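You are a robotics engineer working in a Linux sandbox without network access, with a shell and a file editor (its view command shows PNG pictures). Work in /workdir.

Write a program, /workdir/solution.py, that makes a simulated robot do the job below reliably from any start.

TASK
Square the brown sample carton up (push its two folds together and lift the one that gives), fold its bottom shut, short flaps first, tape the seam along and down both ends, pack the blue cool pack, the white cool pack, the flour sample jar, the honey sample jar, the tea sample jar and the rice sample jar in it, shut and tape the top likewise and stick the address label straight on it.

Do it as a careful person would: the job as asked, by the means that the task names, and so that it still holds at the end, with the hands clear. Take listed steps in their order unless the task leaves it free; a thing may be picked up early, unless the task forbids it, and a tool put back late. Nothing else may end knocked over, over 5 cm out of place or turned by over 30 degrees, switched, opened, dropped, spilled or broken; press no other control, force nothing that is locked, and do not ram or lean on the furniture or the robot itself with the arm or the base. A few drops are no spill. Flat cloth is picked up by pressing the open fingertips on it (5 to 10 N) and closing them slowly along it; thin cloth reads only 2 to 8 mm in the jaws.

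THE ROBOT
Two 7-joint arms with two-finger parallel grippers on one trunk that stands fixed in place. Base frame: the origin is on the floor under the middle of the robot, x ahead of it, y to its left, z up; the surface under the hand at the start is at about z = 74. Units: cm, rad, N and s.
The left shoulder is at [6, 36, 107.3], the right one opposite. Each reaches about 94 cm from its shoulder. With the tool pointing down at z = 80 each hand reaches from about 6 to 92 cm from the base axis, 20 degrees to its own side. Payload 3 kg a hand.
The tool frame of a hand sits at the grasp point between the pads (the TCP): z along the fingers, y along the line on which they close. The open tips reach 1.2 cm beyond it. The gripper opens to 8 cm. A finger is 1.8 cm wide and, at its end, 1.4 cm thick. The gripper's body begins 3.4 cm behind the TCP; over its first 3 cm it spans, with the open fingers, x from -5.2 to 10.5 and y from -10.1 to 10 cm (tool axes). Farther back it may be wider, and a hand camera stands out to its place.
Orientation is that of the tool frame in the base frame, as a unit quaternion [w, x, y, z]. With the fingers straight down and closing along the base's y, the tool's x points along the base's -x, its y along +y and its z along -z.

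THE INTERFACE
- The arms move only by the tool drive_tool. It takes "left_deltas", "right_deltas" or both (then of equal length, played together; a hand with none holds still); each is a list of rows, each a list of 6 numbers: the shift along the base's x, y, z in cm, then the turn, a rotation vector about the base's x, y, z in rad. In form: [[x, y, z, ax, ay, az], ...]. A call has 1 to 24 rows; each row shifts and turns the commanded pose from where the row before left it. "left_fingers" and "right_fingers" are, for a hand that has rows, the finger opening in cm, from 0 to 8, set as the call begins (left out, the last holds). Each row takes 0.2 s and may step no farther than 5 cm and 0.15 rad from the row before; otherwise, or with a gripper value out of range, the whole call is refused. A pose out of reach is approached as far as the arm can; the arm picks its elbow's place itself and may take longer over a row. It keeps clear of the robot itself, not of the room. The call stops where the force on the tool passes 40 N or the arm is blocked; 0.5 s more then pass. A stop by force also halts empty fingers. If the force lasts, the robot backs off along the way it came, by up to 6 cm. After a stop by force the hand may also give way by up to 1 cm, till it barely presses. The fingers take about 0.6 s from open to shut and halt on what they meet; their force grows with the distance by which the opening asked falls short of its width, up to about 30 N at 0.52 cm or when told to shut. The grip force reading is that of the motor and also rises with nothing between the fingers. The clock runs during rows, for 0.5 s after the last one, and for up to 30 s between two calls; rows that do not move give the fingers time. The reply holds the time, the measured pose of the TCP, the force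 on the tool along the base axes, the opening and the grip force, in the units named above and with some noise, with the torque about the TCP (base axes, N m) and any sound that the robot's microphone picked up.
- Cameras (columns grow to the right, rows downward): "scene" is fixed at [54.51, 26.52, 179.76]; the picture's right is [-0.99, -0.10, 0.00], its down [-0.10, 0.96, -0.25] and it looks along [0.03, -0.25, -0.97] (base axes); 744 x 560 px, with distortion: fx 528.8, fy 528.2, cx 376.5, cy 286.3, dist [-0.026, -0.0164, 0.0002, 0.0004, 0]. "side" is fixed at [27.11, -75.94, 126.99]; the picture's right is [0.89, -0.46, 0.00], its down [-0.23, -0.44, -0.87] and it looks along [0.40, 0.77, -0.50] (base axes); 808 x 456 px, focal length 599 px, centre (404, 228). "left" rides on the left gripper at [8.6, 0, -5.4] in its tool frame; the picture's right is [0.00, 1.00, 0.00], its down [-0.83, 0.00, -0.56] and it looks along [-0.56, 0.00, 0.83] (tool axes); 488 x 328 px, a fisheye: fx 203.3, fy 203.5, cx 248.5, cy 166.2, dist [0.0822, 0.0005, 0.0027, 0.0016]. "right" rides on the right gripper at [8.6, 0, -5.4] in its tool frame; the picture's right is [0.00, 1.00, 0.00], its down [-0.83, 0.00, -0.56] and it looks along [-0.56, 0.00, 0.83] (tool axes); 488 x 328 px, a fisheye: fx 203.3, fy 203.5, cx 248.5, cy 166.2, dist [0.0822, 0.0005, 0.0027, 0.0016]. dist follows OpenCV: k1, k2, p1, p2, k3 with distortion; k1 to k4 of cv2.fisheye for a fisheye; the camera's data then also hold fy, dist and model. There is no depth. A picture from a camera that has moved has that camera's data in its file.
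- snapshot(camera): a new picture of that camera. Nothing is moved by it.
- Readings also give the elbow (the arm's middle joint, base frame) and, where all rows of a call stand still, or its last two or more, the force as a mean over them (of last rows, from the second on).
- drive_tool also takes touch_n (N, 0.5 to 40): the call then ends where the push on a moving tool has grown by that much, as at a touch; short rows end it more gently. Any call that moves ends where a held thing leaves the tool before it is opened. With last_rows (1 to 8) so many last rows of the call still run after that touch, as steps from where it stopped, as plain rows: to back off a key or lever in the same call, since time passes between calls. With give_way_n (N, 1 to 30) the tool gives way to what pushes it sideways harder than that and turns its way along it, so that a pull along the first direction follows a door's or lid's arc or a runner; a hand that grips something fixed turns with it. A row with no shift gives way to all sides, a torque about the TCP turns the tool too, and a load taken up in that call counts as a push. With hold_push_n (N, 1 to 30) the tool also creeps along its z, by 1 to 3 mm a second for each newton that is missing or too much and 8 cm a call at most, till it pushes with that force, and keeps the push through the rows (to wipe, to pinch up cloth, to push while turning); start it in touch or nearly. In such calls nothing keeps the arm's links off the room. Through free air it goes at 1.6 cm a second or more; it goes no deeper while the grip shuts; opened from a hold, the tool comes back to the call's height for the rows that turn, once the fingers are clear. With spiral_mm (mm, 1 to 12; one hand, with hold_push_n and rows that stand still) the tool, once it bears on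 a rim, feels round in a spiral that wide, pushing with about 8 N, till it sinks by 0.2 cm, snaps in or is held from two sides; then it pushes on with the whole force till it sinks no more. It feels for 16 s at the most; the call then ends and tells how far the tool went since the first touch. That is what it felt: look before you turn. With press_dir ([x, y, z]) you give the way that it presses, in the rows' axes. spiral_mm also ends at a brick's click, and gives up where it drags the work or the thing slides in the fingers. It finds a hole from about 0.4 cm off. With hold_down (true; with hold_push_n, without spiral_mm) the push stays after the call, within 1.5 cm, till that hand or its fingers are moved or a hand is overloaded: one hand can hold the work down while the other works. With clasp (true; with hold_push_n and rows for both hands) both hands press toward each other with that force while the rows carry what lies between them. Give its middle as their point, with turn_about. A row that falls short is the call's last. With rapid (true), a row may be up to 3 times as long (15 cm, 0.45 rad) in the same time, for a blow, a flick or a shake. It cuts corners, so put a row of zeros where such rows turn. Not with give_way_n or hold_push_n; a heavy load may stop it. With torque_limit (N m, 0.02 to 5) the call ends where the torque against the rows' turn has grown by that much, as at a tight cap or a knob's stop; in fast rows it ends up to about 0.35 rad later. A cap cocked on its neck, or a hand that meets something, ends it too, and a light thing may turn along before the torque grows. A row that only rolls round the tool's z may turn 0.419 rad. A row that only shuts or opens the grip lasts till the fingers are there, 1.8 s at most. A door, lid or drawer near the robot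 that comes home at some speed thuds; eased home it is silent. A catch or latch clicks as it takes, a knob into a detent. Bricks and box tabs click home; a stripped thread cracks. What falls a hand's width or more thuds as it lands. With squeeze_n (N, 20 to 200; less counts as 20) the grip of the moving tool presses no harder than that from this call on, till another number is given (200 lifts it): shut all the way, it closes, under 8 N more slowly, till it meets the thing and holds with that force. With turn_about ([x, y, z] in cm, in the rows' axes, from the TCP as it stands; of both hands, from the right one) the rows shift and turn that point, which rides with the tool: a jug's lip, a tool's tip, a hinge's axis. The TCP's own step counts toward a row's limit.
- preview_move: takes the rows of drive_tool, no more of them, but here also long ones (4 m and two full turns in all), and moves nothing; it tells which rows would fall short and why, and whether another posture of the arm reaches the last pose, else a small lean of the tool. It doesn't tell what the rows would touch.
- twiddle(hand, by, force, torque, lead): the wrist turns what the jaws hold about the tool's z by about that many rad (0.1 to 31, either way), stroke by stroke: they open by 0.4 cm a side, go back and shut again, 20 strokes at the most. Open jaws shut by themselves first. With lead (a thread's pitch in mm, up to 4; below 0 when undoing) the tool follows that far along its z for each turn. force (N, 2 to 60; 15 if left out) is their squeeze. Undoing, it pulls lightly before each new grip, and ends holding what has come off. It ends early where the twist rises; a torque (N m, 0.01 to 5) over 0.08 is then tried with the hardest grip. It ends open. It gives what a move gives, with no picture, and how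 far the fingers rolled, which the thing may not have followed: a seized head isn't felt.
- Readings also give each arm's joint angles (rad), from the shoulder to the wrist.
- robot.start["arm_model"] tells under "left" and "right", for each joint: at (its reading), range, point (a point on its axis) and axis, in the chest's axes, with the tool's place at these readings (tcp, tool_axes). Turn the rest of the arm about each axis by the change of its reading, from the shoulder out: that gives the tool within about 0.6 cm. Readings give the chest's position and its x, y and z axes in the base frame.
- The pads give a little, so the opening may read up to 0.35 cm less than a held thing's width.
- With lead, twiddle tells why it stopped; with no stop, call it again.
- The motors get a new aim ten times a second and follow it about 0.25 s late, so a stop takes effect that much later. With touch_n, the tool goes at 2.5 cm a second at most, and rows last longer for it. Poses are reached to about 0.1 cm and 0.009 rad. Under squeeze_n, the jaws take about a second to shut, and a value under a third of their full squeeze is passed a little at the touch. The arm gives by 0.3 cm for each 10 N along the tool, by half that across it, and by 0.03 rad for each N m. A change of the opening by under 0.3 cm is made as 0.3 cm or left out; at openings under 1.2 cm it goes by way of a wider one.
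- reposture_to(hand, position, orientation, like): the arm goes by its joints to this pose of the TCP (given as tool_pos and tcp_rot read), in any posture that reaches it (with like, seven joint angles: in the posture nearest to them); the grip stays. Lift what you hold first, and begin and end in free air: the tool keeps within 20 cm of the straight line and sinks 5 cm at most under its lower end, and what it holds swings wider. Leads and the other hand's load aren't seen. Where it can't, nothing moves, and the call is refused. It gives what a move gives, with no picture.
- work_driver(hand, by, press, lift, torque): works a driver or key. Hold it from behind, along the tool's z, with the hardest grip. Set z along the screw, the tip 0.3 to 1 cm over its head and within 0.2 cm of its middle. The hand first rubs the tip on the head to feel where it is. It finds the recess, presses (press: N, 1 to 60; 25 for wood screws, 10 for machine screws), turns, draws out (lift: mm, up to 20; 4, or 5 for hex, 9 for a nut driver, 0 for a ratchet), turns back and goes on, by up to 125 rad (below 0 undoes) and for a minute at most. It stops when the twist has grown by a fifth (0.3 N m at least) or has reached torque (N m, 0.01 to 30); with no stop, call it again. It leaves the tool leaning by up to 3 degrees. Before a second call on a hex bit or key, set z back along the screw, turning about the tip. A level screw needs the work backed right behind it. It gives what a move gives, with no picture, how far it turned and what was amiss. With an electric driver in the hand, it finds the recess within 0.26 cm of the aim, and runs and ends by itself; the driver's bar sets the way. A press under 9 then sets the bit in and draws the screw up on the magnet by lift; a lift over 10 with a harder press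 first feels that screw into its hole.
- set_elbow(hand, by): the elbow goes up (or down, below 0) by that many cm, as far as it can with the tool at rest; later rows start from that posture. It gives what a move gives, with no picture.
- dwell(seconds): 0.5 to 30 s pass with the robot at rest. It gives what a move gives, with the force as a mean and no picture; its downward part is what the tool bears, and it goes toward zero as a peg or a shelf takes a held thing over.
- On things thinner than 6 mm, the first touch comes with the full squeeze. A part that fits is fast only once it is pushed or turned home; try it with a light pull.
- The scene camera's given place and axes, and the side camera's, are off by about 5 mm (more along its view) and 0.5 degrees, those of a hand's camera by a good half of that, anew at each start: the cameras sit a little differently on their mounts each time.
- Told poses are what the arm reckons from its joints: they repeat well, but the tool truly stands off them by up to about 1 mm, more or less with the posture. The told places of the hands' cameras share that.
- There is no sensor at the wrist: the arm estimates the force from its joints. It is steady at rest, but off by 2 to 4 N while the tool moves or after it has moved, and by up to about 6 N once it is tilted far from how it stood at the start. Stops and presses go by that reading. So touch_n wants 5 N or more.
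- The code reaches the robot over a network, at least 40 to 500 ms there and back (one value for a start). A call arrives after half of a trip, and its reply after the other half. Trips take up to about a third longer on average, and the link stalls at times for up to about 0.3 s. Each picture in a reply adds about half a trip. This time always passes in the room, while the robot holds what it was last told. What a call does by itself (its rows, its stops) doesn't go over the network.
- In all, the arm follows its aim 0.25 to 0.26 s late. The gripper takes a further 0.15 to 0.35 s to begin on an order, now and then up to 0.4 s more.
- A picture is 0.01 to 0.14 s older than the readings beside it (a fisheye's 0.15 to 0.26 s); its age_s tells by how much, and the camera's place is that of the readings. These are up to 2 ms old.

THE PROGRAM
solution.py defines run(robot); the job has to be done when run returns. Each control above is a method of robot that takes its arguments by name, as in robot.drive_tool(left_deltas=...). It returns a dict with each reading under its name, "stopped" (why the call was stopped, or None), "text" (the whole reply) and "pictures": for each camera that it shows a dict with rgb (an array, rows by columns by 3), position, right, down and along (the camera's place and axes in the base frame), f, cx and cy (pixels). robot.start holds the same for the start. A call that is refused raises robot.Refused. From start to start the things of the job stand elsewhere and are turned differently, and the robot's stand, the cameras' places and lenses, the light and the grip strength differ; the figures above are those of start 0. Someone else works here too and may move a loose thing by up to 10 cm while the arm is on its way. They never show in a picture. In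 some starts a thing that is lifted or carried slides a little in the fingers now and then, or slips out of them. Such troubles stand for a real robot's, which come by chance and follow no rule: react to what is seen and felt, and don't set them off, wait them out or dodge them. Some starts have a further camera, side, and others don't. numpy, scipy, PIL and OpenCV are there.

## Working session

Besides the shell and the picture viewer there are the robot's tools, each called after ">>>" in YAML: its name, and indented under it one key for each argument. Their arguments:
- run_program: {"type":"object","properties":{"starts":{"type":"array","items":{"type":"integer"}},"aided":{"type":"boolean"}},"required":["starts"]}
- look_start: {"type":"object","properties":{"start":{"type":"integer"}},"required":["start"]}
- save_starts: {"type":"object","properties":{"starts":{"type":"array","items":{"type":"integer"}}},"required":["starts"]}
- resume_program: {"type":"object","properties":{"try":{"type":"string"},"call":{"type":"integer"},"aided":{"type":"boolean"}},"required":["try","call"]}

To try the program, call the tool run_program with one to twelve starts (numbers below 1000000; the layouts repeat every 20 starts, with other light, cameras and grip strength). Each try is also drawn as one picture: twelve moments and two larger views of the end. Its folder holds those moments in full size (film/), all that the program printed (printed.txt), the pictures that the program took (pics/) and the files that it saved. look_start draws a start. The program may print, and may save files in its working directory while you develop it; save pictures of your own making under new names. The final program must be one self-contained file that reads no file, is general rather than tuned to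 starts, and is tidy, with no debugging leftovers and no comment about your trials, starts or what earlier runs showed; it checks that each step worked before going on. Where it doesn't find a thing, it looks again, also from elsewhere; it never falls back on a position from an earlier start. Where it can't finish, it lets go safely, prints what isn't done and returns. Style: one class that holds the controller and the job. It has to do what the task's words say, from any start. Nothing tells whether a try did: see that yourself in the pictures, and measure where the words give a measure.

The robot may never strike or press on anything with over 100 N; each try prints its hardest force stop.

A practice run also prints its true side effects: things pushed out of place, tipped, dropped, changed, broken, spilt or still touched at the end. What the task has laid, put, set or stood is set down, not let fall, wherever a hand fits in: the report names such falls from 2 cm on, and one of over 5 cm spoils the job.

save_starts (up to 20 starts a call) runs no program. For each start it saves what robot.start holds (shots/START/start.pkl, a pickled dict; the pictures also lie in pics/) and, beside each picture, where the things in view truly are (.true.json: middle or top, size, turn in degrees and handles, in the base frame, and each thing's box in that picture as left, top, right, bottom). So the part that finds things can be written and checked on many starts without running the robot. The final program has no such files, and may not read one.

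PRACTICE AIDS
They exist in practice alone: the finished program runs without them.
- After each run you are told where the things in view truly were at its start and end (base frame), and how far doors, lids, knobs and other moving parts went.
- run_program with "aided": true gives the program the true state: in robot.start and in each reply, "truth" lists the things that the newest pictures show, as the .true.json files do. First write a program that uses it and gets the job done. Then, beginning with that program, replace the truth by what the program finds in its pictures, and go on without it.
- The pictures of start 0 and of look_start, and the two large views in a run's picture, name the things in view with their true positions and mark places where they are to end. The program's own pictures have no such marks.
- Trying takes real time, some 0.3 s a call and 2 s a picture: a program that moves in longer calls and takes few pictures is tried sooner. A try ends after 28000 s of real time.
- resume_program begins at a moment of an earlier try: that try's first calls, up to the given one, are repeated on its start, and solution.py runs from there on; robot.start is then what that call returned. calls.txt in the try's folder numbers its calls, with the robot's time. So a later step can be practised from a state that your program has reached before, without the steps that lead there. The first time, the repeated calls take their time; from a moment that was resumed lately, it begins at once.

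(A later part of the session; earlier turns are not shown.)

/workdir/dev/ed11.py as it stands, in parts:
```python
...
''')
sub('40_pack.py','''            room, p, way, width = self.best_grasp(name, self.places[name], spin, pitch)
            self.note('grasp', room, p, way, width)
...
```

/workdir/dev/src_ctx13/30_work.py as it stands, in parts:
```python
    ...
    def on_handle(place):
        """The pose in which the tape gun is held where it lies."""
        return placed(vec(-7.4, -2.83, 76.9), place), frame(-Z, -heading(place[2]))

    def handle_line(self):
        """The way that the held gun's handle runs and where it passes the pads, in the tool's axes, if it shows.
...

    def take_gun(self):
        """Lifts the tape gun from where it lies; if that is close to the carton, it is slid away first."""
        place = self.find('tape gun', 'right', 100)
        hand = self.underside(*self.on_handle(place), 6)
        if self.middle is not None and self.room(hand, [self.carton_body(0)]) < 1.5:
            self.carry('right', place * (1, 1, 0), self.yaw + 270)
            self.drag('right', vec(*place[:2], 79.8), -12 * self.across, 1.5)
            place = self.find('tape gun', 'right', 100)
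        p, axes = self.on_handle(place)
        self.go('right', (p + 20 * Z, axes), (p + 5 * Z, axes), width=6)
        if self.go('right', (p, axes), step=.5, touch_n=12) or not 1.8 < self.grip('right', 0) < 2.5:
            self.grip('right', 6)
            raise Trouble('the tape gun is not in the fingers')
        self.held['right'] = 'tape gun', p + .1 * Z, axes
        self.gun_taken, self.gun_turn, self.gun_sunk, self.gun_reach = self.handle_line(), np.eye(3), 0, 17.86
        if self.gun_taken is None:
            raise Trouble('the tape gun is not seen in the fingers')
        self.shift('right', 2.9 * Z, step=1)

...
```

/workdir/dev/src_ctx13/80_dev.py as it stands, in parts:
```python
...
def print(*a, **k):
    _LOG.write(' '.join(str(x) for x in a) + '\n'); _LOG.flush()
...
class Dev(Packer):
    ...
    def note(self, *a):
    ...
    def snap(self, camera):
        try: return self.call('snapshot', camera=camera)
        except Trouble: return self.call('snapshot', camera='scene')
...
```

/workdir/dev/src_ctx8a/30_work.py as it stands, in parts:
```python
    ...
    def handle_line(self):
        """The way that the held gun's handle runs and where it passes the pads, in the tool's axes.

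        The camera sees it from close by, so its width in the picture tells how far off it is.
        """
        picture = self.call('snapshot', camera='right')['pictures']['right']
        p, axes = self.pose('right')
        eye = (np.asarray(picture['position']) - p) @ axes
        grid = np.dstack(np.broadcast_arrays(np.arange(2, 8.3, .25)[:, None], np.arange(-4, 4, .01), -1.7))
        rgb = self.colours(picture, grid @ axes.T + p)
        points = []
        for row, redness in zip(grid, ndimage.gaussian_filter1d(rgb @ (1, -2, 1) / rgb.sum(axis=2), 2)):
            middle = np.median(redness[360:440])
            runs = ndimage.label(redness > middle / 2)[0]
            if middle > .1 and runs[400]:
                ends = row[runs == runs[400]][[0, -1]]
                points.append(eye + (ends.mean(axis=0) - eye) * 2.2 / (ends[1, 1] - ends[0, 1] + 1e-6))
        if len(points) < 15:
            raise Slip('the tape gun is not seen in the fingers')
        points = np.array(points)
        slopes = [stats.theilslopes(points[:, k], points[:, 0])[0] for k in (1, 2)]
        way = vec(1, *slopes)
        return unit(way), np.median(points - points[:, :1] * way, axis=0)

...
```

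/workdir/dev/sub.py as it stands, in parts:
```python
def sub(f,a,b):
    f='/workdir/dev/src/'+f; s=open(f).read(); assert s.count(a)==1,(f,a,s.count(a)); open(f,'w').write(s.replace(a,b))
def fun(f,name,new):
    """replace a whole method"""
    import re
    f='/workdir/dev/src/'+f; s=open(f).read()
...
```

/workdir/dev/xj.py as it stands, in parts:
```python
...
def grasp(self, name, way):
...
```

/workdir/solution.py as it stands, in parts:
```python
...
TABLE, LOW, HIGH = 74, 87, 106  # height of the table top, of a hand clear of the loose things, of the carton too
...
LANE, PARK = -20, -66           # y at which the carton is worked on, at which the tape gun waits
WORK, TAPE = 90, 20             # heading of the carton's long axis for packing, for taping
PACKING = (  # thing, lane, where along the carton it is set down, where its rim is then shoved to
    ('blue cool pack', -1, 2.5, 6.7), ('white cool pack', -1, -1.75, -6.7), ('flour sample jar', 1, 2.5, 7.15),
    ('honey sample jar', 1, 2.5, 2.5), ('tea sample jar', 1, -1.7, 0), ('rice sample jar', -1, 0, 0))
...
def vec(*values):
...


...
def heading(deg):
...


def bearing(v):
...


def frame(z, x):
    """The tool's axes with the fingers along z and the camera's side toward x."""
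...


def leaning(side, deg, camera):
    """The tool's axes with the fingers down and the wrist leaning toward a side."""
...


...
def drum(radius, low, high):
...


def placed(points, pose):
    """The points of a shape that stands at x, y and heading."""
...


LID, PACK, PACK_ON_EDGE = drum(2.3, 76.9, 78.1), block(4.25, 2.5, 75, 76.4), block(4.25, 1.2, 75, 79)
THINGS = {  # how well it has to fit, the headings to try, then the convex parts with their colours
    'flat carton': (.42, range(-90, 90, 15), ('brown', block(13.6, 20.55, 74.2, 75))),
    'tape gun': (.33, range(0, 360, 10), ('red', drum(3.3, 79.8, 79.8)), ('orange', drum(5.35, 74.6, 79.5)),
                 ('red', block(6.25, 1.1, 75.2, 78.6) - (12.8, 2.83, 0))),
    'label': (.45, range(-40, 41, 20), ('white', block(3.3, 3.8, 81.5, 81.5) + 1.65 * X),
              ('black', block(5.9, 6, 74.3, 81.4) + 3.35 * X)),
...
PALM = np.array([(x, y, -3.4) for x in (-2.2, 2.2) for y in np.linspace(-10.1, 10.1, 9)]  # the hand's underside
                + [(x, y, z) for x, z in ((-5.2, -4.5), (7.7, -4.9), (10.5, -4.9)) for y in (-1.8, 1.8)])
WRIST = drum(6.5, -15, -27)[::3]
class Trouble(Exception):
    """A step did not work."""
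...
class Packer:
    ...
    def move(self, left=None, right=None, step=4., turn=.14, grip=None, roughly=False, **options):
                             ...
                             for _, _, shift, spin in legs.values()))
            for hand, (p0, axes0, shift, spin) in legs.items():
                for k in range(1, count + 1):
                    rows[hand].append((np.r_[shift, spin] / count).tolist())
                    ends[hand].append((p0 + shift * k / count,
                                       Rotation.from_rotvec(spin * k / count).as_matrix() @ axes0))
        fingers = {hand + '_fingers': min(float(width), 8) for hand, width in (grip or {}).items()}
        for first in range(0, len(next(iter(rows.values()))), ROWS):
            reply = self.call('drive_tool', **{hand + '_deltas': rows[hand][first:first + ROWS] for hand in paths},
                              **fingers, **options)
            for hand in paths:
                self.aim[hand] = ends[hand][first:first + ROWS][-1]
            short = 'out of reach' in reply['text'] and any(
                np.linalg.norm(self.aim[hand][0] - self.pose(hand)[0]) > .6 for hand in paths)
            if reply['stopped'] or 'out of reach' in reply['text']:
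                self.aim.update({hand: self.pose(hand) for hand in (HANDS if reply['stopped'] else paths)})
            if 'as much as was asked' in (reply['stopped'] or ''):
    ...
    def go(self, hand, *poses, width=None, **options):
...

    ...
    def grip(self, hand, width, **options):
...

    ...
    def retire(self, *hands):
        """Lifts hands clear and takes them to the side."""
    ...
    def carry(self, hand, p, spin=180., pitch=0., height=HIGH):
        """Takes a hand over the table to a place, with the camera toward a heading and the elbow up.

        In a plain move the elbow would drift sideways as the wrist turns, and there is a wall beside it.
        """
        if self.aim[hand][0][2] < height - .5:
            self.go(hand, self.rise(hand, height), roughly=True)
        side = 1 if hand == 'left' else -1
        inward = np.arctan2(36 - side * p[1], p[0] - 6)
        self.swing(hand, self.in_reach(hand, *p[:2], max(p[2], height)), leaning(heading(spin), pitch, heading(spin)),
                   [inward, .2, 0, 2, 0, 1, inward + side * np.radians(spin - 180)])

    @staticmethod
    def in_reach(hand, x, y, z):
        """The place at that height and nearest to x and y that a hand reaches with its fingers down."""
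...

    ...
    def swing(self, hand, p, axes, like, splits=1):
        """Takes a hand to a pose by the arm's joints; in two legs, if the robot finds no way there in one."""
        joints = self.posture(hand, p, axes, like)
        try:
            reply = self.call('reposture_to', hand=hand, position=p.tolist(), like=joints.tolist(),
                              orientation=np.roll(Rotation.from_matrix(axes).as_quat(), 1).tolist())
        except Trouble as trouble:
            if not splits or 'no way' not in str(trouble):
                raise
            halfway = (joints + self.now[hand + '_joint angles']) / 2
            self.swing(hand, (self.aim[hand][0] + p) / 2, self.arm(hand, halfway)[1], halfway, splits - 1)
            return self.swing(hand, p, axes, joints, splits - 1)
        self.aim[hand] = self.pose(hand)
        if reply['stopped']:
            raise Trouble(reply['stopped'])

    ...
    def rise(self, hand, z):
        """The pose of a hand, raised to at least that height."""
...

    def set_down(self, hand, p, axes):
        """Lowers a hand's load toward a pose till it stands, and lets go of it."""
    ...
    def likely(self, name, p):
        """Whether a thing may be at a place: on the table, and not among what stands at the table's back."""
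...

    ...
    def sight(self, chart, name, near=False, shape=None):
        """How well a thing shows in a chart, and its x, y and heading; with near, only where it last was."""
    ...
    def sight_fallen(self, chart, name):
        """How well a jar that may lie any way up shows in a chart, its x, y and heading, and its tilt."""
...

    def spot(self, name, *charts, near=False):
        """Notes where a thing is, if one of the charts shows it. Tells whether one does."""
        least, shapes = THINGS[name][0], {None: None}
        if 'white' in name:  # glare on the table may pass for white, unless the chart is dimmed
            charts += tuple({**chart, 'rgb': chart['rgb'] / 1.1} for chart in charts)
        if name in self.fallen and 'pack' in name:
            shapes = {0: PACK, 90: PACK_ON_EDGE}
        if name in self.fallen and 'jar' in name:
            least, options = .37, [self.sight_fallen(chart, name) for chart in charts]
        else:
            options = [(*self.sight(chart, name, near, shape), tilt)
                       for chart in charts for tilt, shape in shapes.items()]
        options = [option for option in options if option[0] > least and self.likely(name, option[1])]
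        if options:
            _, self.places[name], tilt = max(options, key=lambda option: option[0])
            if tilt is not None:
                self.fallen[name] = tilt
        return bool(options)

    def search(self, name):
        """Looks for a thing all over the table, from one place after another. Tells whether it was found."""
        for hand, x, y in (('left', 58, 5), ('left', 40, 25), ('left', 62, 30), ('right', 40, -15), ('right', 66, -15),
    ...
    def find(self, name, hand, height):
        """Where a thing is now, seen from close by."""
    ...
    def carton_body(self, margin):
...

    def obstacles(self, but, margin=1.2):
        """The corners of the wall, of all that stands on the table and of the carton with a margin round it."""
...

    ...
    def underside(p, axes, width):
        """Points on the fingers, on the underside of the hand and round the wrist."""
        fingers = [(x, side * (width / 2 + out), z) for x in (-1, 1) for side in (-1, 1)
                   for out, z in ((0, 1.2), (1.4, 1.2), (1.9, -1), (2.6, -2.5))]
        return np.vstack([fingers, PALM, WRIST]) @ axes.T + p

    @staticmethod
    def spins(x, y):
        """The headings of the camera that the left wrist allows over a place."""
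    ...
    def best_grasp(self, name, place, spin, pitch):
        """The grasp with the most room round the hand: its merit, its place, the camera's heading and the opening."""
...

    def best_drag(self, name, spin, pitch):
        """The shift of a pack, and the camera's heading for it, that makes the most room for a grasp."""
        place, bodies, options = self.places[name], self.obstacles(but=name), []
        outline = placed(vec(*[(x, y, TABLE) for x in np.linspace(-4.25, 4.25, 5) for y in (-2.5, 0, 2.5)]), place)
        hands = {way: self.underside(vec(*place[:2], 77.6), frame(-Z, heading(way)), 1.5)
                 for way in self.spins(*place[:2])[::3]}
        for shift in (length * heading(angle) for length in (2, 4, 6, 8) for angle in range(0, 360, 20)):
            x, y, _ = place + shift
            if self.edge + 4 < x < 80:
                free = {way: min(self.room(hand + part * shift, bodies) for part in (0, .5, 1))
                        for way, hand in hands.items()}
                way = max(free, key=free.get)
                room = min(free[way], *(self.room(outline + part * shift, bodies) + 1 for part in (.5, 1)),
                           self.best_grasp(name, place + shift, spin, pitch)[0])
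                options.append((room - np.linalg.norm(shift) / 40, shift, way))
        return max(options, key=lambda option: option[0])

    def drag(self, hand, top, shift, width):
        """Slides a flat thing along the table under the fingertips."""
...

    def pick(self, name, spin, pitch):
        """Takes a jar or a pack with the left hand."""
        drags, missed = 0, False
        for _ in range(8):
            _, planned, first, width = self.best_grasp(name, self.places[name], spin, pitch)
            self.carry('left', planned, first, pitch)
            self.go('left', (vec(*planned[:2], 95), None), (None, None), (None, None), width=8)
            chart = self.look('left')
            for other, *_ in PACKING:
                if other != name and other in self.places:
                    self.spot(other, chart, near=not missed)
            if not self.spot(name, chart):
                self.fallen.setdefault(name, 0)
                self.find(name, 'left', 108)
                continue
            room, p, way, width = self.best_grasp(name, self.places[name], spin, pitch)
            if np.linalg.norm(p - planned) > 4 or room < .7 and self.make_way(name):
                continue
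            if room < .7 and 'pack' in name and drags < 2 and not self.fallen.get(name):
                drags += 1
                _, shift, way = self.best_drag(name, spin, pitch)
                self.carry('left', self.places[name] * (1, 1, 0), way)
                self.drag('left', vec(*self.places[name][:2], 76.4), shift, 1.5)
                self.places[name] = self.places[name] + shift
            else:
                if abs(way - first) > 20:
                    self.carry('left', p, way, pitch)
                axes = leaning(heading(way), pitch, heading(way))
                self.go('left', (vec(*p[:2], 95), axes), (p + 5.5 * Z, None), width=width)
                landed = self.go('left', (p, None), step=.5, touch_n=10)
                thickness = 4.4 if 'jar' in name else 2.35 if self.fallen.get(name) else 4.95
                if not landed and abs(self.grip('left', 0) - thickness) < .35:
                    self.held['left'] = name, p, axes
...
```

```bash
cd /workdir/dev; cat sub.py; cat > ed12.py <<'E'
from sub import *
# --- the wall
sub('10_ctl', '''        In a plain move the elbow would drift sideways as the wrist turns, and there is a wall beside it.
        """
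        if self.aim[hand][0][2] < height - .5:
            self.go(hand, self.rise(hand, height), roughly=True)
        side = 1 if hand == 'left' else -1
        inward = np.arctan2(36 - side * p[1], p[0] - 6)
        self.swing(hand, self.in_reach(hand, *p[:2], max(p[2], height)), leaning(heading(spin), pitch, heading(spin)),
                   [inward, .2, 0, 2, 0, 1, inward + side * np.radians(spin - 180)])
''', '''        In a plain move the elbow would drift sideways as the wrist turns, and there is a wall beside it. The hand
        stays as far off that wall as it needs for turning.
        """
        if self.aim[hand][0][2] < height - .5:
            self.go(hand, self.rise(hand, height), roughly=True)
        if self.aim[hand][0][1] > self.wall - BERTH + 1:
            self.shift(hand, (self.wall - BERTH - self.aim[hand][0][1]) * Y)
        p = self.in_reach(hand, p[0], min(p[1], self.wall - BERTH), max(p[2], height))
        side = 1 if hand == 'left' else -1
        inward = np.arctan2(36 - side * p[1], p[0] - 6)
        self.swing(hand, p, leaning(heading(spin), pitch, heading(spin)),
                   [inward, .2, 0, 2, 0, 1, inward + side * np.radians(spin - 180)])
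''')
sub('00_head', '''WORK, TAPE = 90, 20 ''', '''BERTH = 15                      # how far an upright hand keeps off the wall
WORK, TAPE = 90, 20 ''')
sub('40_pack', '''        """Points on the fingers, on the underside of the hand and round the wrist."""''',
    '''        """Points on the fingers, on the underside of the hand, round the wrist and on the forearm's bulge."""''')
sub('40_pack', '''        return np.vstack([fingers, PALM, WRIST]) @ axes.T + p
''', '''        return np.vstack([np.vstack([fingers, PALM, WRIST]) @ axes.T, 12 * Y - 30 * axes[:, 2]]) + p
''')
fun('40_pack', 'best_drag', '''    def best_drag(self, name, spin, pitch, lean):
        """The shift of a thing, and the camera's heading for it, that makes the most room for a grasp."""
        place, bodies, options = self.places[name], self.obstacles(but=name), []
        outline = placed(drum(2.4, TABLE, TABLE)[::4] if 'jar' in name else
                         vec(*[(x, y, TABLE) for x in np.linspace(-4.25, 4.25, 5) for y in (-2.5, 0, 2.5)]), place)
        hands = {way: self.underside(vec(*place[:2], 77.6), leaning(heading(way), lean, heading(way)),
                                     6.4 if 'jar' in name else 1.5) for way in self.spins(*place[:2])[::3]}
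        for shift in (length * heading(angle) for length in (2, 4, 6, 8) for angle in range(0, 360, 20)):
            x, y, _ = place + shift
            if self.edge + 4 < x < 80:
                free = {way: min(self.room(hand + part * shift, bodies) for part in (0, .5, 1))
                        for way, hand in hands.items()}
                way = max(free, key=free.get)
                room = min(free[way], *(self.room(outline + part * shift, bodies) + 1 for part in (.5, 1)))
                merit = self.best_grasp(name, place + shift, spin, pitch)[0]
                options.append((min(room, merit) + merit / 20 - np.linalg.norm(shift) / 40, shift, way))
        return max(options, key=lambda option: option[0])[1:]
''')
sub('40_pack', '''    def pick(self, name, spin, pitch):''', '''    def slide_free(self, name, spin, pitch):
        """Slides a jar or a pack to where there is room for its grasp. Close to the wall the hand leans for that."""
        x, y, _ = self.places[name]
        lean = 15 if y > self.wall - BERTH + 1 else 0
        shift, way = self.best_drag(name, spin, pitch, lean)
        self.note('slide', shift, way, lean)
        self.carry('left', vec(x, y, 0), way, lean)
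        if 'pack' in name:
            self.drag('left', vec(x, y, 76.4), shift, 1.5)
        else:
            self.go('left', (vec(x, y, 84), None), width=6.4)
            if not self.go('left', (vec(x, y, 77.6), None), step=.5, touch_n=10):
                self.grip('left', 0)
                self.shift('left', shift, step=.8)
            self.grip('left', 6.4)
        self.places[name] = self.places[name] + shift

    def pick(self, name, spin, pitch):''')
sub('40_pack', '''            self.go('left', (vec(*planned[:2], 95), None), (None, None), (None, None), width=8)
''', '''            self.go('left', (vec(planned[0], min(planned[1], self.wall - BERTH), 95), None), *[(None, None)] * 2, width=8)
''')
sub('40_pack', '''            if room < .7 and 'pack' in name and drags < 2 and not self.fallen.get(name):
                drags += 1
                _, shift, way = self.best_drag(name, spin, pitch)
                self.carry('left', self.places[name] * (1, 1, 0), way)
                self.drag('left', vec(*self.places[name][:2], 76.4), shift, 1.5)
                self.places[name] = self.places[name] + shift
''', '''            if room < .7 and ('pack' in name or p[1] > self.wall - 13) and drags < 3 and not self.fallen.get(name):
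                drags += 1
                self.slide_free(name, spin, pitch)
''')
# --- a jar that stands after a slip
fun('17_fit', 'spot', '''    def spot(self, name, *charts, near=False):
        """Notes where a thing is, if one of the charts shows it. Tells whether one does."""
        def passing(options, least):
            return [option for option in options if option[0] > least and self.likely(name, option[1])]

        shapes, options = {None: None}, []
        if 'white' in name:  # glare on the table may pass for white, unless the chart is dimmed
            charts += tuple({**chart, 'rgb': chart['rgb'] / 1.1} for chart in charts)
        if name in self.fallen and 'pack' in name:
            shapes = {0: PACK, 90: PACK_ON_EDGE}
        if name in self.fallen and 'jar' in name:  # a shadow may blur its outline; then a lid on top is looked for
            shapes, options = {0: LID}, passing([self.sight_fallen(chart, name) for chart in charts], .37)
        options = options or passing([(*self.sight(chart, name, near, shape), tilt)
                                      for chart in charts for tilt, shape in shapes.items()], THINGS[name][0])
        self.note('spot', name, *max([(round(s, 2), p, t) for s, p, t in options], key=lambda o: o[0], default=(0, None, None)))
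        if options:
            _, self.places[name], tilt = max(options, key=lambda option: option[0])
            if tilt is not None:
                self.fallen[name] = tilt
        return bool(options)
''')
# --- the gun wherever it has fallen
fun('30_work', 'take_gun', '''    def handy(self, place):
        """Whether the tape gun can be taken where it lies: well within reach, and to the right of the carton."""
        p, axes = self.on_handle(place)
        return np.hypot(p[0] - 6, p[1] + 36) < 74 and (self.middle is None or (
            place[1] < self.middle[1] - 14 and self.room(self.underside(p, axes, 6), [self.carton_body(0)]) > 1.5))

    def slide_gun(self, place):
        """Slides the tape gun by its roll: out from behind or beside the carton, or else toward where it waits."""
        top, bodies = vec(*place[:2], 79.8), [] if self.middle is None else [self.carton_body(0)]
        way = heading(TAPE - 90 if self.room(top[None], bodies) < 10 else bearing(self.gun_park - place))
        spin = max((TAPE + turn for turn in (270, 315, 225, 360, 180)), key=lambda spin: min(
            self.room(self.underside(top, frame(-Z, heading(spin)), 1.5), bodies), 2))
        self.carry('right', top, spin)
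        self.drag('right', top, self.in_reach('right', *(top + 12 * way)) - top, 1.5)

    def take_gun(self):
        """Lifts the tape gun from where it lies; if that is an awkward place, it is slid away from there first."""
        for _ in range(5):
            place = self.find('tape gun', 'right', 100)
            if self.handy(place):
                break
            self.slide_gun(place)
        else:
            raise Trouble('the tape gun lies out of reach')
        p, axes = self.on_handle(place)
        least = bearing(p + 36 * Y - 6 * X) + 45  # where the wrist's range begins
        spin = (place[2] + 180 - least) % 360 + least
        reversed_ = abs(spin - 190) > 60
        if reversed_:
            self.carry('right', p, spin)
        self.go('right', (p + 20 * Z, axes), (p + 5 * Z, axes), width=6)
        if self.go('right', (p, axes), step=.5, touch_n=12) or not 1.8 < self.grip('right', 0) < 2.5:
            self.grip('right', 6)
            raise Trouble('the tape gun is not in the fingers')
        self.held['right'] = 'tape gun', p + .1 * Z, axes
        self.gun_taken, self.gun_turn, self.gun_sunk, self.gun_reach = self.handle_line(), np.eye(3), 0, 17.86
        if self.gun_taken is None:
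            raise Trouble('the tape gun is not seen in the fingers')
        self.shift('right', 2.9 * Z, step=1)
        if reversed_:
            p, axes = self.on_handle(self.gun_park)
            self.carry('right', p)
            self.held['right'] = 'tape gun', p + .1 * Z, axes
            self.go('right', (p + 2.9 * Z, axes), step=3)
'''.replace('reversed_', 'askew'))
E
python3 ed12.py && ./b final && awk 'length>120' ../solution.py; sed -n 1,120p src/30_work.py; grep -n '178_\|076' /dev/null; sed -n '55,135p' /workdir/runs/076_start178/calls.txt | tr '\n' ';' | sed 's/ s / /g; s/drive_tool/d/g; s/reposture_to/r/g; s/snapshot/SNAP/g'
```

```text
def sub(f,a,b):
    f='/workdir/dev/src/'+f; s=open(f).read(); assert s.count(a)==1,(f,a,s.count(a)); open(f,'w').write(s.replace(a,b))
def fun(f,name,new):
    """replace a whole method"""
    import re
    f='/workdir/dev/src/'+f; s=open(f).read()
    m=re.search(r'(    @\w+\n)?    def '+name+r'\(.*?(?=\n    (def |@|# ---)|\Z)',s,re.S); assert m,name
    new=new.strip('\n'); open(f,'w').write(s[:m.start()]+(new+'\n' if new else '')+s[m.end()+(0 if new else 1):])
    # ------------------------------------------------------------------ squaring up and turning over

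    @staticmethod
    def stop_at(p, left, lean=6):
        """The pose in which the sides of the left fingers stand at a point of the left fold."""
        axes = leaning(left, lean, left)
        return p - axes @ vec(-.9, 0, 1.2), axes

    @staticmethod
    def lifter(p, left):
        """The pose in which the inner edge of the right hand's outer finger lies at a point of the right fold."""
        axes = leaning(-left, 7, np.cross(Z, left))
        return p - axes @ vec(0, -4, 1.2), axes

    @staticmethod
    def corner(angle, left):
        """From the left fold to the right one, with the tube opened by that angle."""
        return -(23.7 + 17 * cos(angle) + .4 * sin(angle)) * left + 17 * sin(angle) * Z

    def clear_fold(self):
        """Slides the flat carton to the right till there is room for the hand at its left fold. Tells its place."""
        for _ in range(3):
            x, y, yaw = self.find('flat carton', 'right', 112)
            left, bodies = heading(yaw + 90), self.obstacles(but='flat carton')
            hand = self.underside(*self.stop_at(vec(x, y, TABLE + .4) + 22.6 * left, left), 4)
            shift = max((-gone * Y for gone in (0, *np.arange(3., 15))),
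                        key=lambda shift: min(self.room(hand + shift, bodies), 1.2 + .6 * shift.any()) + shift[1] / 50
                        - .6 * shift.any())
            self.note('fold', self.room(hand, bodies), shift)
            if not shift.any():
                break
            self.go('right', (vec(x, y, 100), frame(-Z, -heading(yaw))))
            self.drag('right', vec(x, y, 75.1), shift, 8)
            self.places['flat carton'] = self.places['flat carton'] + shift
        return self.places['flat carton']

    def square_up(self):
        """Pushes the two folds together and lifts the right one, and takes the tube to the work place meanwhile."""
        self.middle = self.shape = None
        x, y, yaw = self.clear_fold()
        left = heading(yaw + 90)

        def squeeze():
            return (self.force('left') - self.force('right')) @ left / 2

        def hands(lean=6):
            return self.stop_at(near, left, lean), self.lifter(far, left)

        near, far = vec(x, y, TABLE + 22) + 22.6 * left, vec(x, y, TABLE + 22) - 22.7 * left
        path = [hands()]
        near, far = near - 19 * Z, far - 19 * Z
        self.both(path + [hands()], grip={'left': 4, 'right': 8})
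        near, far = near - 2.62 * Z, far - 2.15 * Z
        self.both([hands()], step=1)
        rest = squeeze()
        for step in [1.4] + [.1] * 16:
            near, far = near - step * left, far + step * left
            self.both([hands()] * 2, step=.3)
            if squeeze() - rest > 5:
                break
        else:
            raise Trouble('the two folds were not felt')
        far = far + 3 * Z + .15 * left
        self.both([hands()], step=.6)
        for _ in range(8):
            far = far + .2 * left
            self.both([hands()] * 2)
            if squeeze() - rest > 16:
                break
        self.middle, self.yaw = vec(min(self.work_place[0], self.back - 16), LANE - 6, TABLE), WORK
        start, end, path = near - .1 * left, self.at(12.5, 0, near[2]), []
        aside = start - left * max(start[1] - end[1], 0) / left[1]
        for angle in np.arange(20, 81, 2.5):
            slid, turned = np.interp(angle, [28, 45], [0, 1]), np.interp(angle, [42, 65], [0, 1])
            left = heading(90 + yaw * (1 - turned))
            near = start + slid * (aside - start) + turned * (end - aside) + np.interp(angle, [20, 32], [0, 1.2]) * Z
            far = near + self.corner(angle, left)
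            path.append(hands(np.interp(angle, [52, 76], [6, 28])))
        self.both(path, step=2)
        near, far = near - .4 * Z, near + self.corner(82, left) - Z
        self.both([hands(28)], step=.5)
        self.set_creases()
        self.shape = LONG + .2, 13.6, TABLE + 17.7
        self.check_carton()
        del self.places['flat carton']

    def set_creases(self):
        """Bends the tube past square by its upper right corner and holds it there, so that it comes to rest square."""
        def edge(pose):
            return pose[0] + pose[1] @ vec(0, -4, 1.2)

        def arc(start, end):
            return 17 * ((cos(start) - cos(end)) * Y + (sin(end) - sin(start)) * Z)

        if not self.press('right', -Z, 22, 3.5, rest=0 * Z):
            raise Trouble('the tube did not open')
        angle, base = 82., edge(self.pose('right'))[2] + .1 - 17 * sin(82)
        self.shift('left', Y, step=.25)
        self.go('left', (self.aim['left'][0] + 8 * Z, None), (self.aim['left'][0] + 16 * Y + 25 * Z, leaning(Y, 0, Y)))
        for _ in range(20):
            ahead, outward = angle + (4 if angle < 126 else 2), sin(angle) * Z - cos(angle) * Y
            push = self.force('right') @ outward
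            if angle < 100 and push < 5:
                raise Trouble('the tube fell shut again')
            ease = np.clip((push - np.interp(angle, [88, 100, 125], [22, 14, 6])) / 60, -.15, .3)
            self.go('right', (self.aim['right'][0] + arc(angle, ahead) + ease * outward, None), (None, None))
            angle = ahead
            if angle > 115:
                height = edge(self.pose('right'))[2] - base + .35 * cos(angle)
                angle = 180 - np.degrees(np.arcsin(min(1, height / 17)))
            self.note('angle', angle)
            if angle > 134 or angle > 124 and self.force('right') @ (outward - Y) > 18:
                break
        self.wait(16)
        back = [(self.aim['right'][0] + arc(angle, to) + .6 * Z, None) for to in np.linspace(angle, 100, 7)]
        self.go('right', *back, (back[-1][0] + 6 * Z - 3 * Y, None), step=2)

    def roll_over(self, axis, half, centre, size, grasp, roll, to, yaw=0.):
        """Clasps the carton between the fingertips of both hands and sets it down turned by a right angle.

55 92.0 d;56 93.1 d;57 94.1 d;58 95.2 d;59 96.2 d;60 101.7 d;61 104.5 d;62 107.2 dwell;63 108.6 d;64 109.7 d;65 111.1 d;66 112.2 d;67 113.4 d;68 115.5 d;69 117.1 d;70 118.6 r;71 121.9 r;72 124.3 r;73 125.6 d;74 125.8 SNAP;75 128.5 r;76 130.5 d;77 130.7 SNAP;78 135.0 d;79 136.3 d;80 138.2 d;81 139.2 d;82 140.3 d;83 141.3 d;84 142.4 d;85 143.4 d;86 144.5 d;87 145.6 d;88 146.6 d;89 147.7 d;90 148.7 d;91 150.6 d;92 151.6 d;93 152.7 d;94 153.7 d;95 154.8 d;96 155.8 d;97 156.9 d;98 158.0 d;99 163.4 d;100 164.5 d;101 165.8 d;102 166.8 d;103 167.9 d;104 168.9 d;105 170.0 d;106 171.1 d;107 172.1 d;108 173.2 d;109 174.2 d;110 175.3 d;111 177.9 dwell;112 179.4 d;113 180.4 d;114 181.9 d;115 183.0 d;116 184.4 d;117 186.5 d;118 187.3 d;119 188.9 r;120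 191.4 r;121 193.0 r;122 194.3 d;123 194.4 SNAP;124 198.9 d;125 200.3 d;126 202.2 d;127 203.2 d;128 204.3 d;129 205.3 d;130 206.4 d;131 207.4 d;132 208.5 d;133 209.6 d;134 210.6 d;135 211.7 d;Traceback (most recent call last):
  File "/workdir/dev/ed12.py", line 3, in <module>
    sub('10_ctl', '''        In a plain move the elbow would drift sideways as the wrist turns, and there is a wall beside it.
    ~~~^^^^^^^^^^^^^^^^^^^^^^^^^^^^^^^^^^^^^^^^^^^^^^^^^^^^^^^^^^^^^^^^^^^^^^^^^^^^^^^^^^^^^^^^^^^^^^^^^^^^^^^^^^^^^^^^^^^^^^^
            """
            ^^^
    ...<17 lines>...
                       [inward, .2, 0, 2, 0, 1, inward + side * np.radians(spin - 180)])
                       ^^^^^^^^^^^^^^^^^^^^^^^^^^^^^^^^^^^^^^^^^^^^^^^^^^^^^^^^^^^^^^^^^
    ''')
    ^^^^
  File "/workdir/dev/sub.py", line 2, in sub
    f='/workdir/dev/src/'+f; s=open(f).read(); assert s.count(a)==1,(f,a,s.count(a)); open(f,'w').write(s.replace(a,b))
                               ~~~~^^^
FileNotFoundError: [Errno 2] No such file or directory: '/workdir/dev/src/10_ctl'
```

```bash
cd /workdir/dev; sed -i -E "s/(sub|fun)\('([0-9]+_[a-z]+)'/\1('\2.py'/" ed12.py; python3 ed12.py && ./b final && awk 'length>120' ../solution.py; ls /workdir/runs/076_start178/film /workdir/runs/076_start178/pics | grep png | head -34 | tr '\n' ' '; sed -n '25,56p' /workdir/runs/076_start178/calls.txt | tr '\n' ';' | sed 's/ s / /g; s/drive_tool/d/g; s/reposture_to/r/g; s/snapshot/SNAP/g'; echo; ./lq 075_start158 square 150 | head -40
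```

```text
            self.go('left', (vec(planned[0], min(planned[1], self.wall - BERTH), 95), None), *[(None, None)] * 2, width=8)
00_0s.png 01_55s.png 02_90s.png 03_144s.png 04_227s.png 05_358s.png 06_499s.png 07_687s.png 08_849s.png 09_1048s.png 10_1228s.png 11_1457s.png 000_left.png 000_right.png 000_scene.png 000_side.png 006_left.png 007_right.png 010_left.png 011_right.png 017_left.png 022_left.png 028_right.png 033_right.png 044_right.png 049_right.png 093_right.png 097_right.png 150_right.png 201_right.png 259_right.png 262_right.png 279_right.png 282_right.png 25 51.1 d;26 51.2 SNAP;27 52.6 d;28 55.0 d;29 56.9 d;30 58.8 d;31 60.4 d;32 61.7 d;33 62.8 r;34 64.2 d;35 64.4 SNAP;36 66.0 d;37 68.5 r;38 69.8 d;39 70.0 SNAP;40 74.3 d;41 75.6 d;42 77.4 d;43 78.5 d;44 79.6 d;45 80.6 d;46 81.7 d;47 82.8 d;48 83.8 d;49 84.9 d;50 85.9 d;51 87.0 d;52 88.0 d;53 89.9 d;54 91.0 d;55 92.0 d;56 93.1 d;
== square at call 35 qL [ 0.2 -0.4  0.   2.4  0.   1.1  0.2] qR [-0.4  0.1 -0.1  2.1  0.   0.9 -0.5]
36 R[56.0,-63.1,106.0] F[-2,0,2] w8.0 lw=2
37 L[48.0,28.0,110.1] F[1,0,-1] w8.0 R[50.4,-7.0,112.0] F[1,-1,0] w8.0 lw=2
38 R[50.4,-7.0,112.0] F[1,-1,2] w8.0 lw=2
   note spot flat carton 0.72 [54.3 -7.2  0.3] None err [ 0.3 -0.2  0.3] 
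   note fold 1.60 [0. 0. 0.]
40 L[54.0,16.3,78.1] F[0,0,-1] w4.0 R[54.4,-26.1,78.8] F[0,-1,-1] w8.0 lw=2
41 L[54.2,16.4,75.5] F[1,0,0] w4.0 R[54.5,-26.1,76.6] F[1,0,2] w8.0 lw=2
42 L[54.1,15.0,75.5] F[1,0,-1] w4.0 R[54.5,-24.7,76.6] F[1,-1,1] w8.0 lw=2
43 L[54.2,14.9,75.5] F[0,0,-1] w4.0 R[54.5,-24.6,76.6] F[1,-2,0] w8.0 lw=2
44 L[54.1,14.8,75.5] F[0,0,0] w4.0 R[54.5,-24.5,76.6] F[0,-3,1] w8.0 lw=2
45 L[54.2,14.7,75.5] F[1,0,0] w4.0 R[54.5,-24.4,76.6] F[1,-2,1] w8.0 lw=2
46 L[54.2,14.6,75.5] F[0,0,0] w4.0 R[54.4,-24.3,76.6] F[0,-2,0] w8.0 lw=2
47 L[54.1,14.5,75.5] F[0,-1,-1] w4.0 R[54.5,-24.2,76.6] F[0,-1,0] w8.0 lw=2
48 L[54.1,14.4,75.4] F[1,0,-1] w4.0 R[54.4,-24.1,76.6] F[0,-2,-1] w8.0 lw=2
49 L[54.1,14.3,75.5] F[1,0,-1] w4.0 R[54.4,-24.0,76.6] F[0,-3,0] w8.0 lw=2
50 L[54.2,14.2,75.4] F[1,0,0] w4.0 R[54.5,-23.9,76.6] F[0,-4,-1] w8.0 lw=2
51 L[54.1,14.2,75.4] F[1,2,-1] w4.0 R[54.5,-23.9,76.6] F[0,-6,0] w8.0 lw=2
52 L[54.2,14.2,75.4] F[1,5,-1] w4.0 R[54.5,-23.9,76.6] F[0,-8,0] w8.0 lw=2
53 L[54.2,14.1,75.4] F[1,4,-2] w4.0 R[54.4,-23.8,79.4] F[2,-6,-1] w8.0 lw=2
54 L[54.2,14.2,75.4] F[0,6,-1] w4.0 R[54.4,-23.6,79.5] F[1,-10,0] w8.0 lw=2
55 L[54.2,14.3,75.4] F[0,8,0] w4.0 R[54.4,-23.5,79.5] F[3,-10,0] w8.0 lw=5
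56 L[54.2,14.3,75.4] F[0,8,-1] w4.0 R[54.4,-23.4,79.5] F[2,-11,0] w8.0 lw=11
57 L[54.2,14.4,75.4] F[1,10,-1] w4.0 R[54.4,-23.2,79.6] F[1,-14,2] w8.0 lw=12
58 L[54.2,14.5,75.4] F[1,11,0] w4.0 R[54.5,-23.2,79.6] F[1,-16,1] w8.0 lw=12
59 L[54.2,14.6,75.4] F[1,13,0] w4.0 R[54.5,-23.0,79.6] F[1,-17,1] w8.0 lw=12
60 L[54.2,14.6,75.4] F[1,14,0] w4.0 R[54.5,-23.0,79.6] F[2,-21,2] w8.0 lw=12
61 L[54.0,-12.4,76.6] F[0,0,-3] w4.0 R[54.2,-42.9,91.6] F[1,-3,0] w8.0 lw=57
62 L[53.9,-12.2,76.2] F[-1,-2,-2] w4.0 R[54.1,-36.8,94.0] F[-1,-4,1] w8.0 lw=77
63 L[54.0,-12.1,75.9] F[0,1,0] w4.0 R[54.1,-36.2,93.2] F[-1,-5,2] w8.0 lw=81
64 R[54.1,-36.2,92.8] F[1,-5,4] w8.0 lw=82
65 R[54.1,-36.3,92.8] F[-3,-6,13] w8.0 lw=82
66 R[54.1,-36.3,92.8] F[-3,-4,16] w8.0 lw=81
67 R[54.1,-36.3,92.7] F[-1,-5,18] w8.0 lw=81
68 R[54.1,-36.3,92.7] F[-2,-5,20] w8.0 lw=81
69 R[54.2,-36.4,92.7] F[-3,-6,22] w8.0 lw=81
70 L[53.8,-11.2,75.8] F[1,-2,-1] w4.0 lw=81
71 L[53.9,4.8,100.7] F[1,-1,-1] w4.0
72 R[54.2,-35.1,92.8] F[-4,-6,21] w8.0
   note angle 86.0
```

View /workdir/runs/076_start178/film.png

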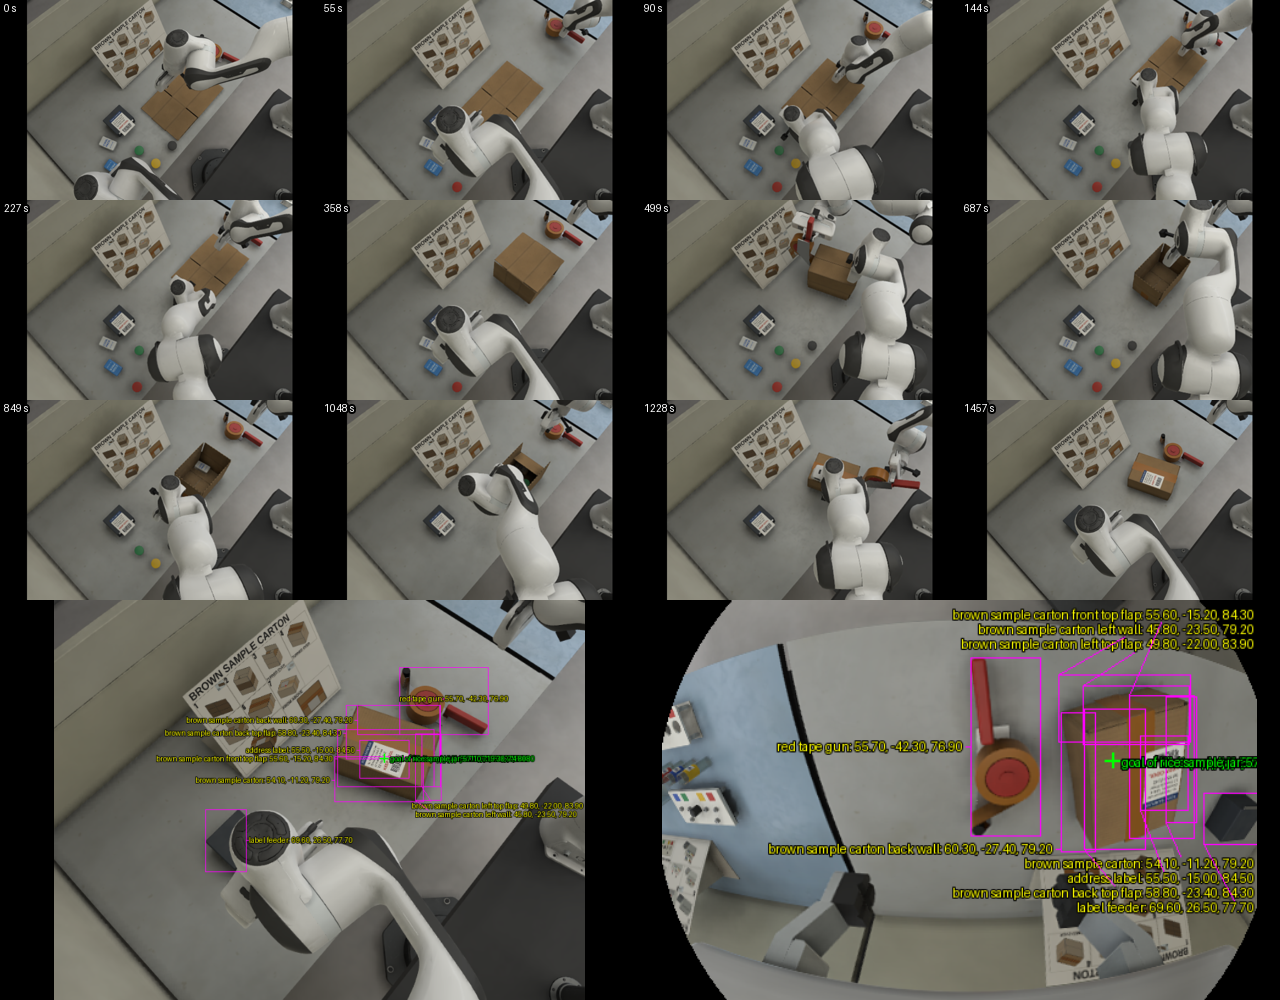

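```bash
cd /workdir/dev; python3 - <<'E'
from sub import *
sub('40_pack.py', '''            self.go('left', (vec(planned[0], min(planned[1], self.wall - BERTH), 95), None), *[(None, None)] * 2, width=8)
''', '''            self.go('left', (vec(*self.aim['left'][0][:2], 95), None), (None, None), (None, None), width=8)
''')
E
cat src/89_run.py; cat > x13.py <<'E'

_Dev = Dev
class Dev(_Dev):
    def run(self):
        T = {t['name']: t for t in self.robot.start.get('truth') or []}
        x = round(T['blue cool pack']['centre'][0])
        CFG['until'] = {56: 'tape', 53: 'white'}.get(x, 'park')
        if x == 56 and T['blue cool pack']['centre'][1] > 40: CFG['until'] = 'stand'
        self.walltest = CFG['until'] == 'park'
        super().run()
    def steps(self):
        steps = super().steps()
        if getattr(self, 'walltest', False): steps[1] = ('t', self.wall_test)
        return steps
    def wall_test(self):
        self.middle = self.work_place; del self.places['flat carton']
        near = sorted((n for n, *_ in PACKING), key=lambda n: -self.places[n][1])
        for name, gap in ((next(n for n in near if 'jar' in n), 6.5), (next(n for n in near if 'pack' in n), 6.5)):
            x, y, _ = self.find(name, 'left', 104)
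            keep = self.best_drag; self.best_drag = lambda *a: (vec(0, self.wall - gap - y, 0), 270.)
            wall = self.wall; self.places[name] = vec(x, y, _)
            shift = vec(0, wall - gap - y, 0)
            self.carry('left', vec(x, y, 0), 270, 15)
            if 'pack' in name: self.drag('left', vec(x, y, 76.4), shift, 1.5)
            else:
                self.go('left', (vec(x, y, 84), None), width=6.4); self.go('left', (vec(x, y, 77.6), None), step=.5, touch_n=10)
                self.grip('left', 0); self.shift('left', shift, step=.8); self.grip('left', 6.4)
            self.best_drag = keep
            self.retire('left'); print('== placed', name, self.T(name, self.snap('scene')))
            self.pick(name, 0 if 'jar' in name else 180, 0)
            _, p, axes = self.held['left']
            self.set_down('left', p, axes); self.retire('left')
E
./b notruth budget=1300 x=x13.py; grep -c . ../solution.py
```

```text
def run(robot):
    Dev(robot).run()
1586
```

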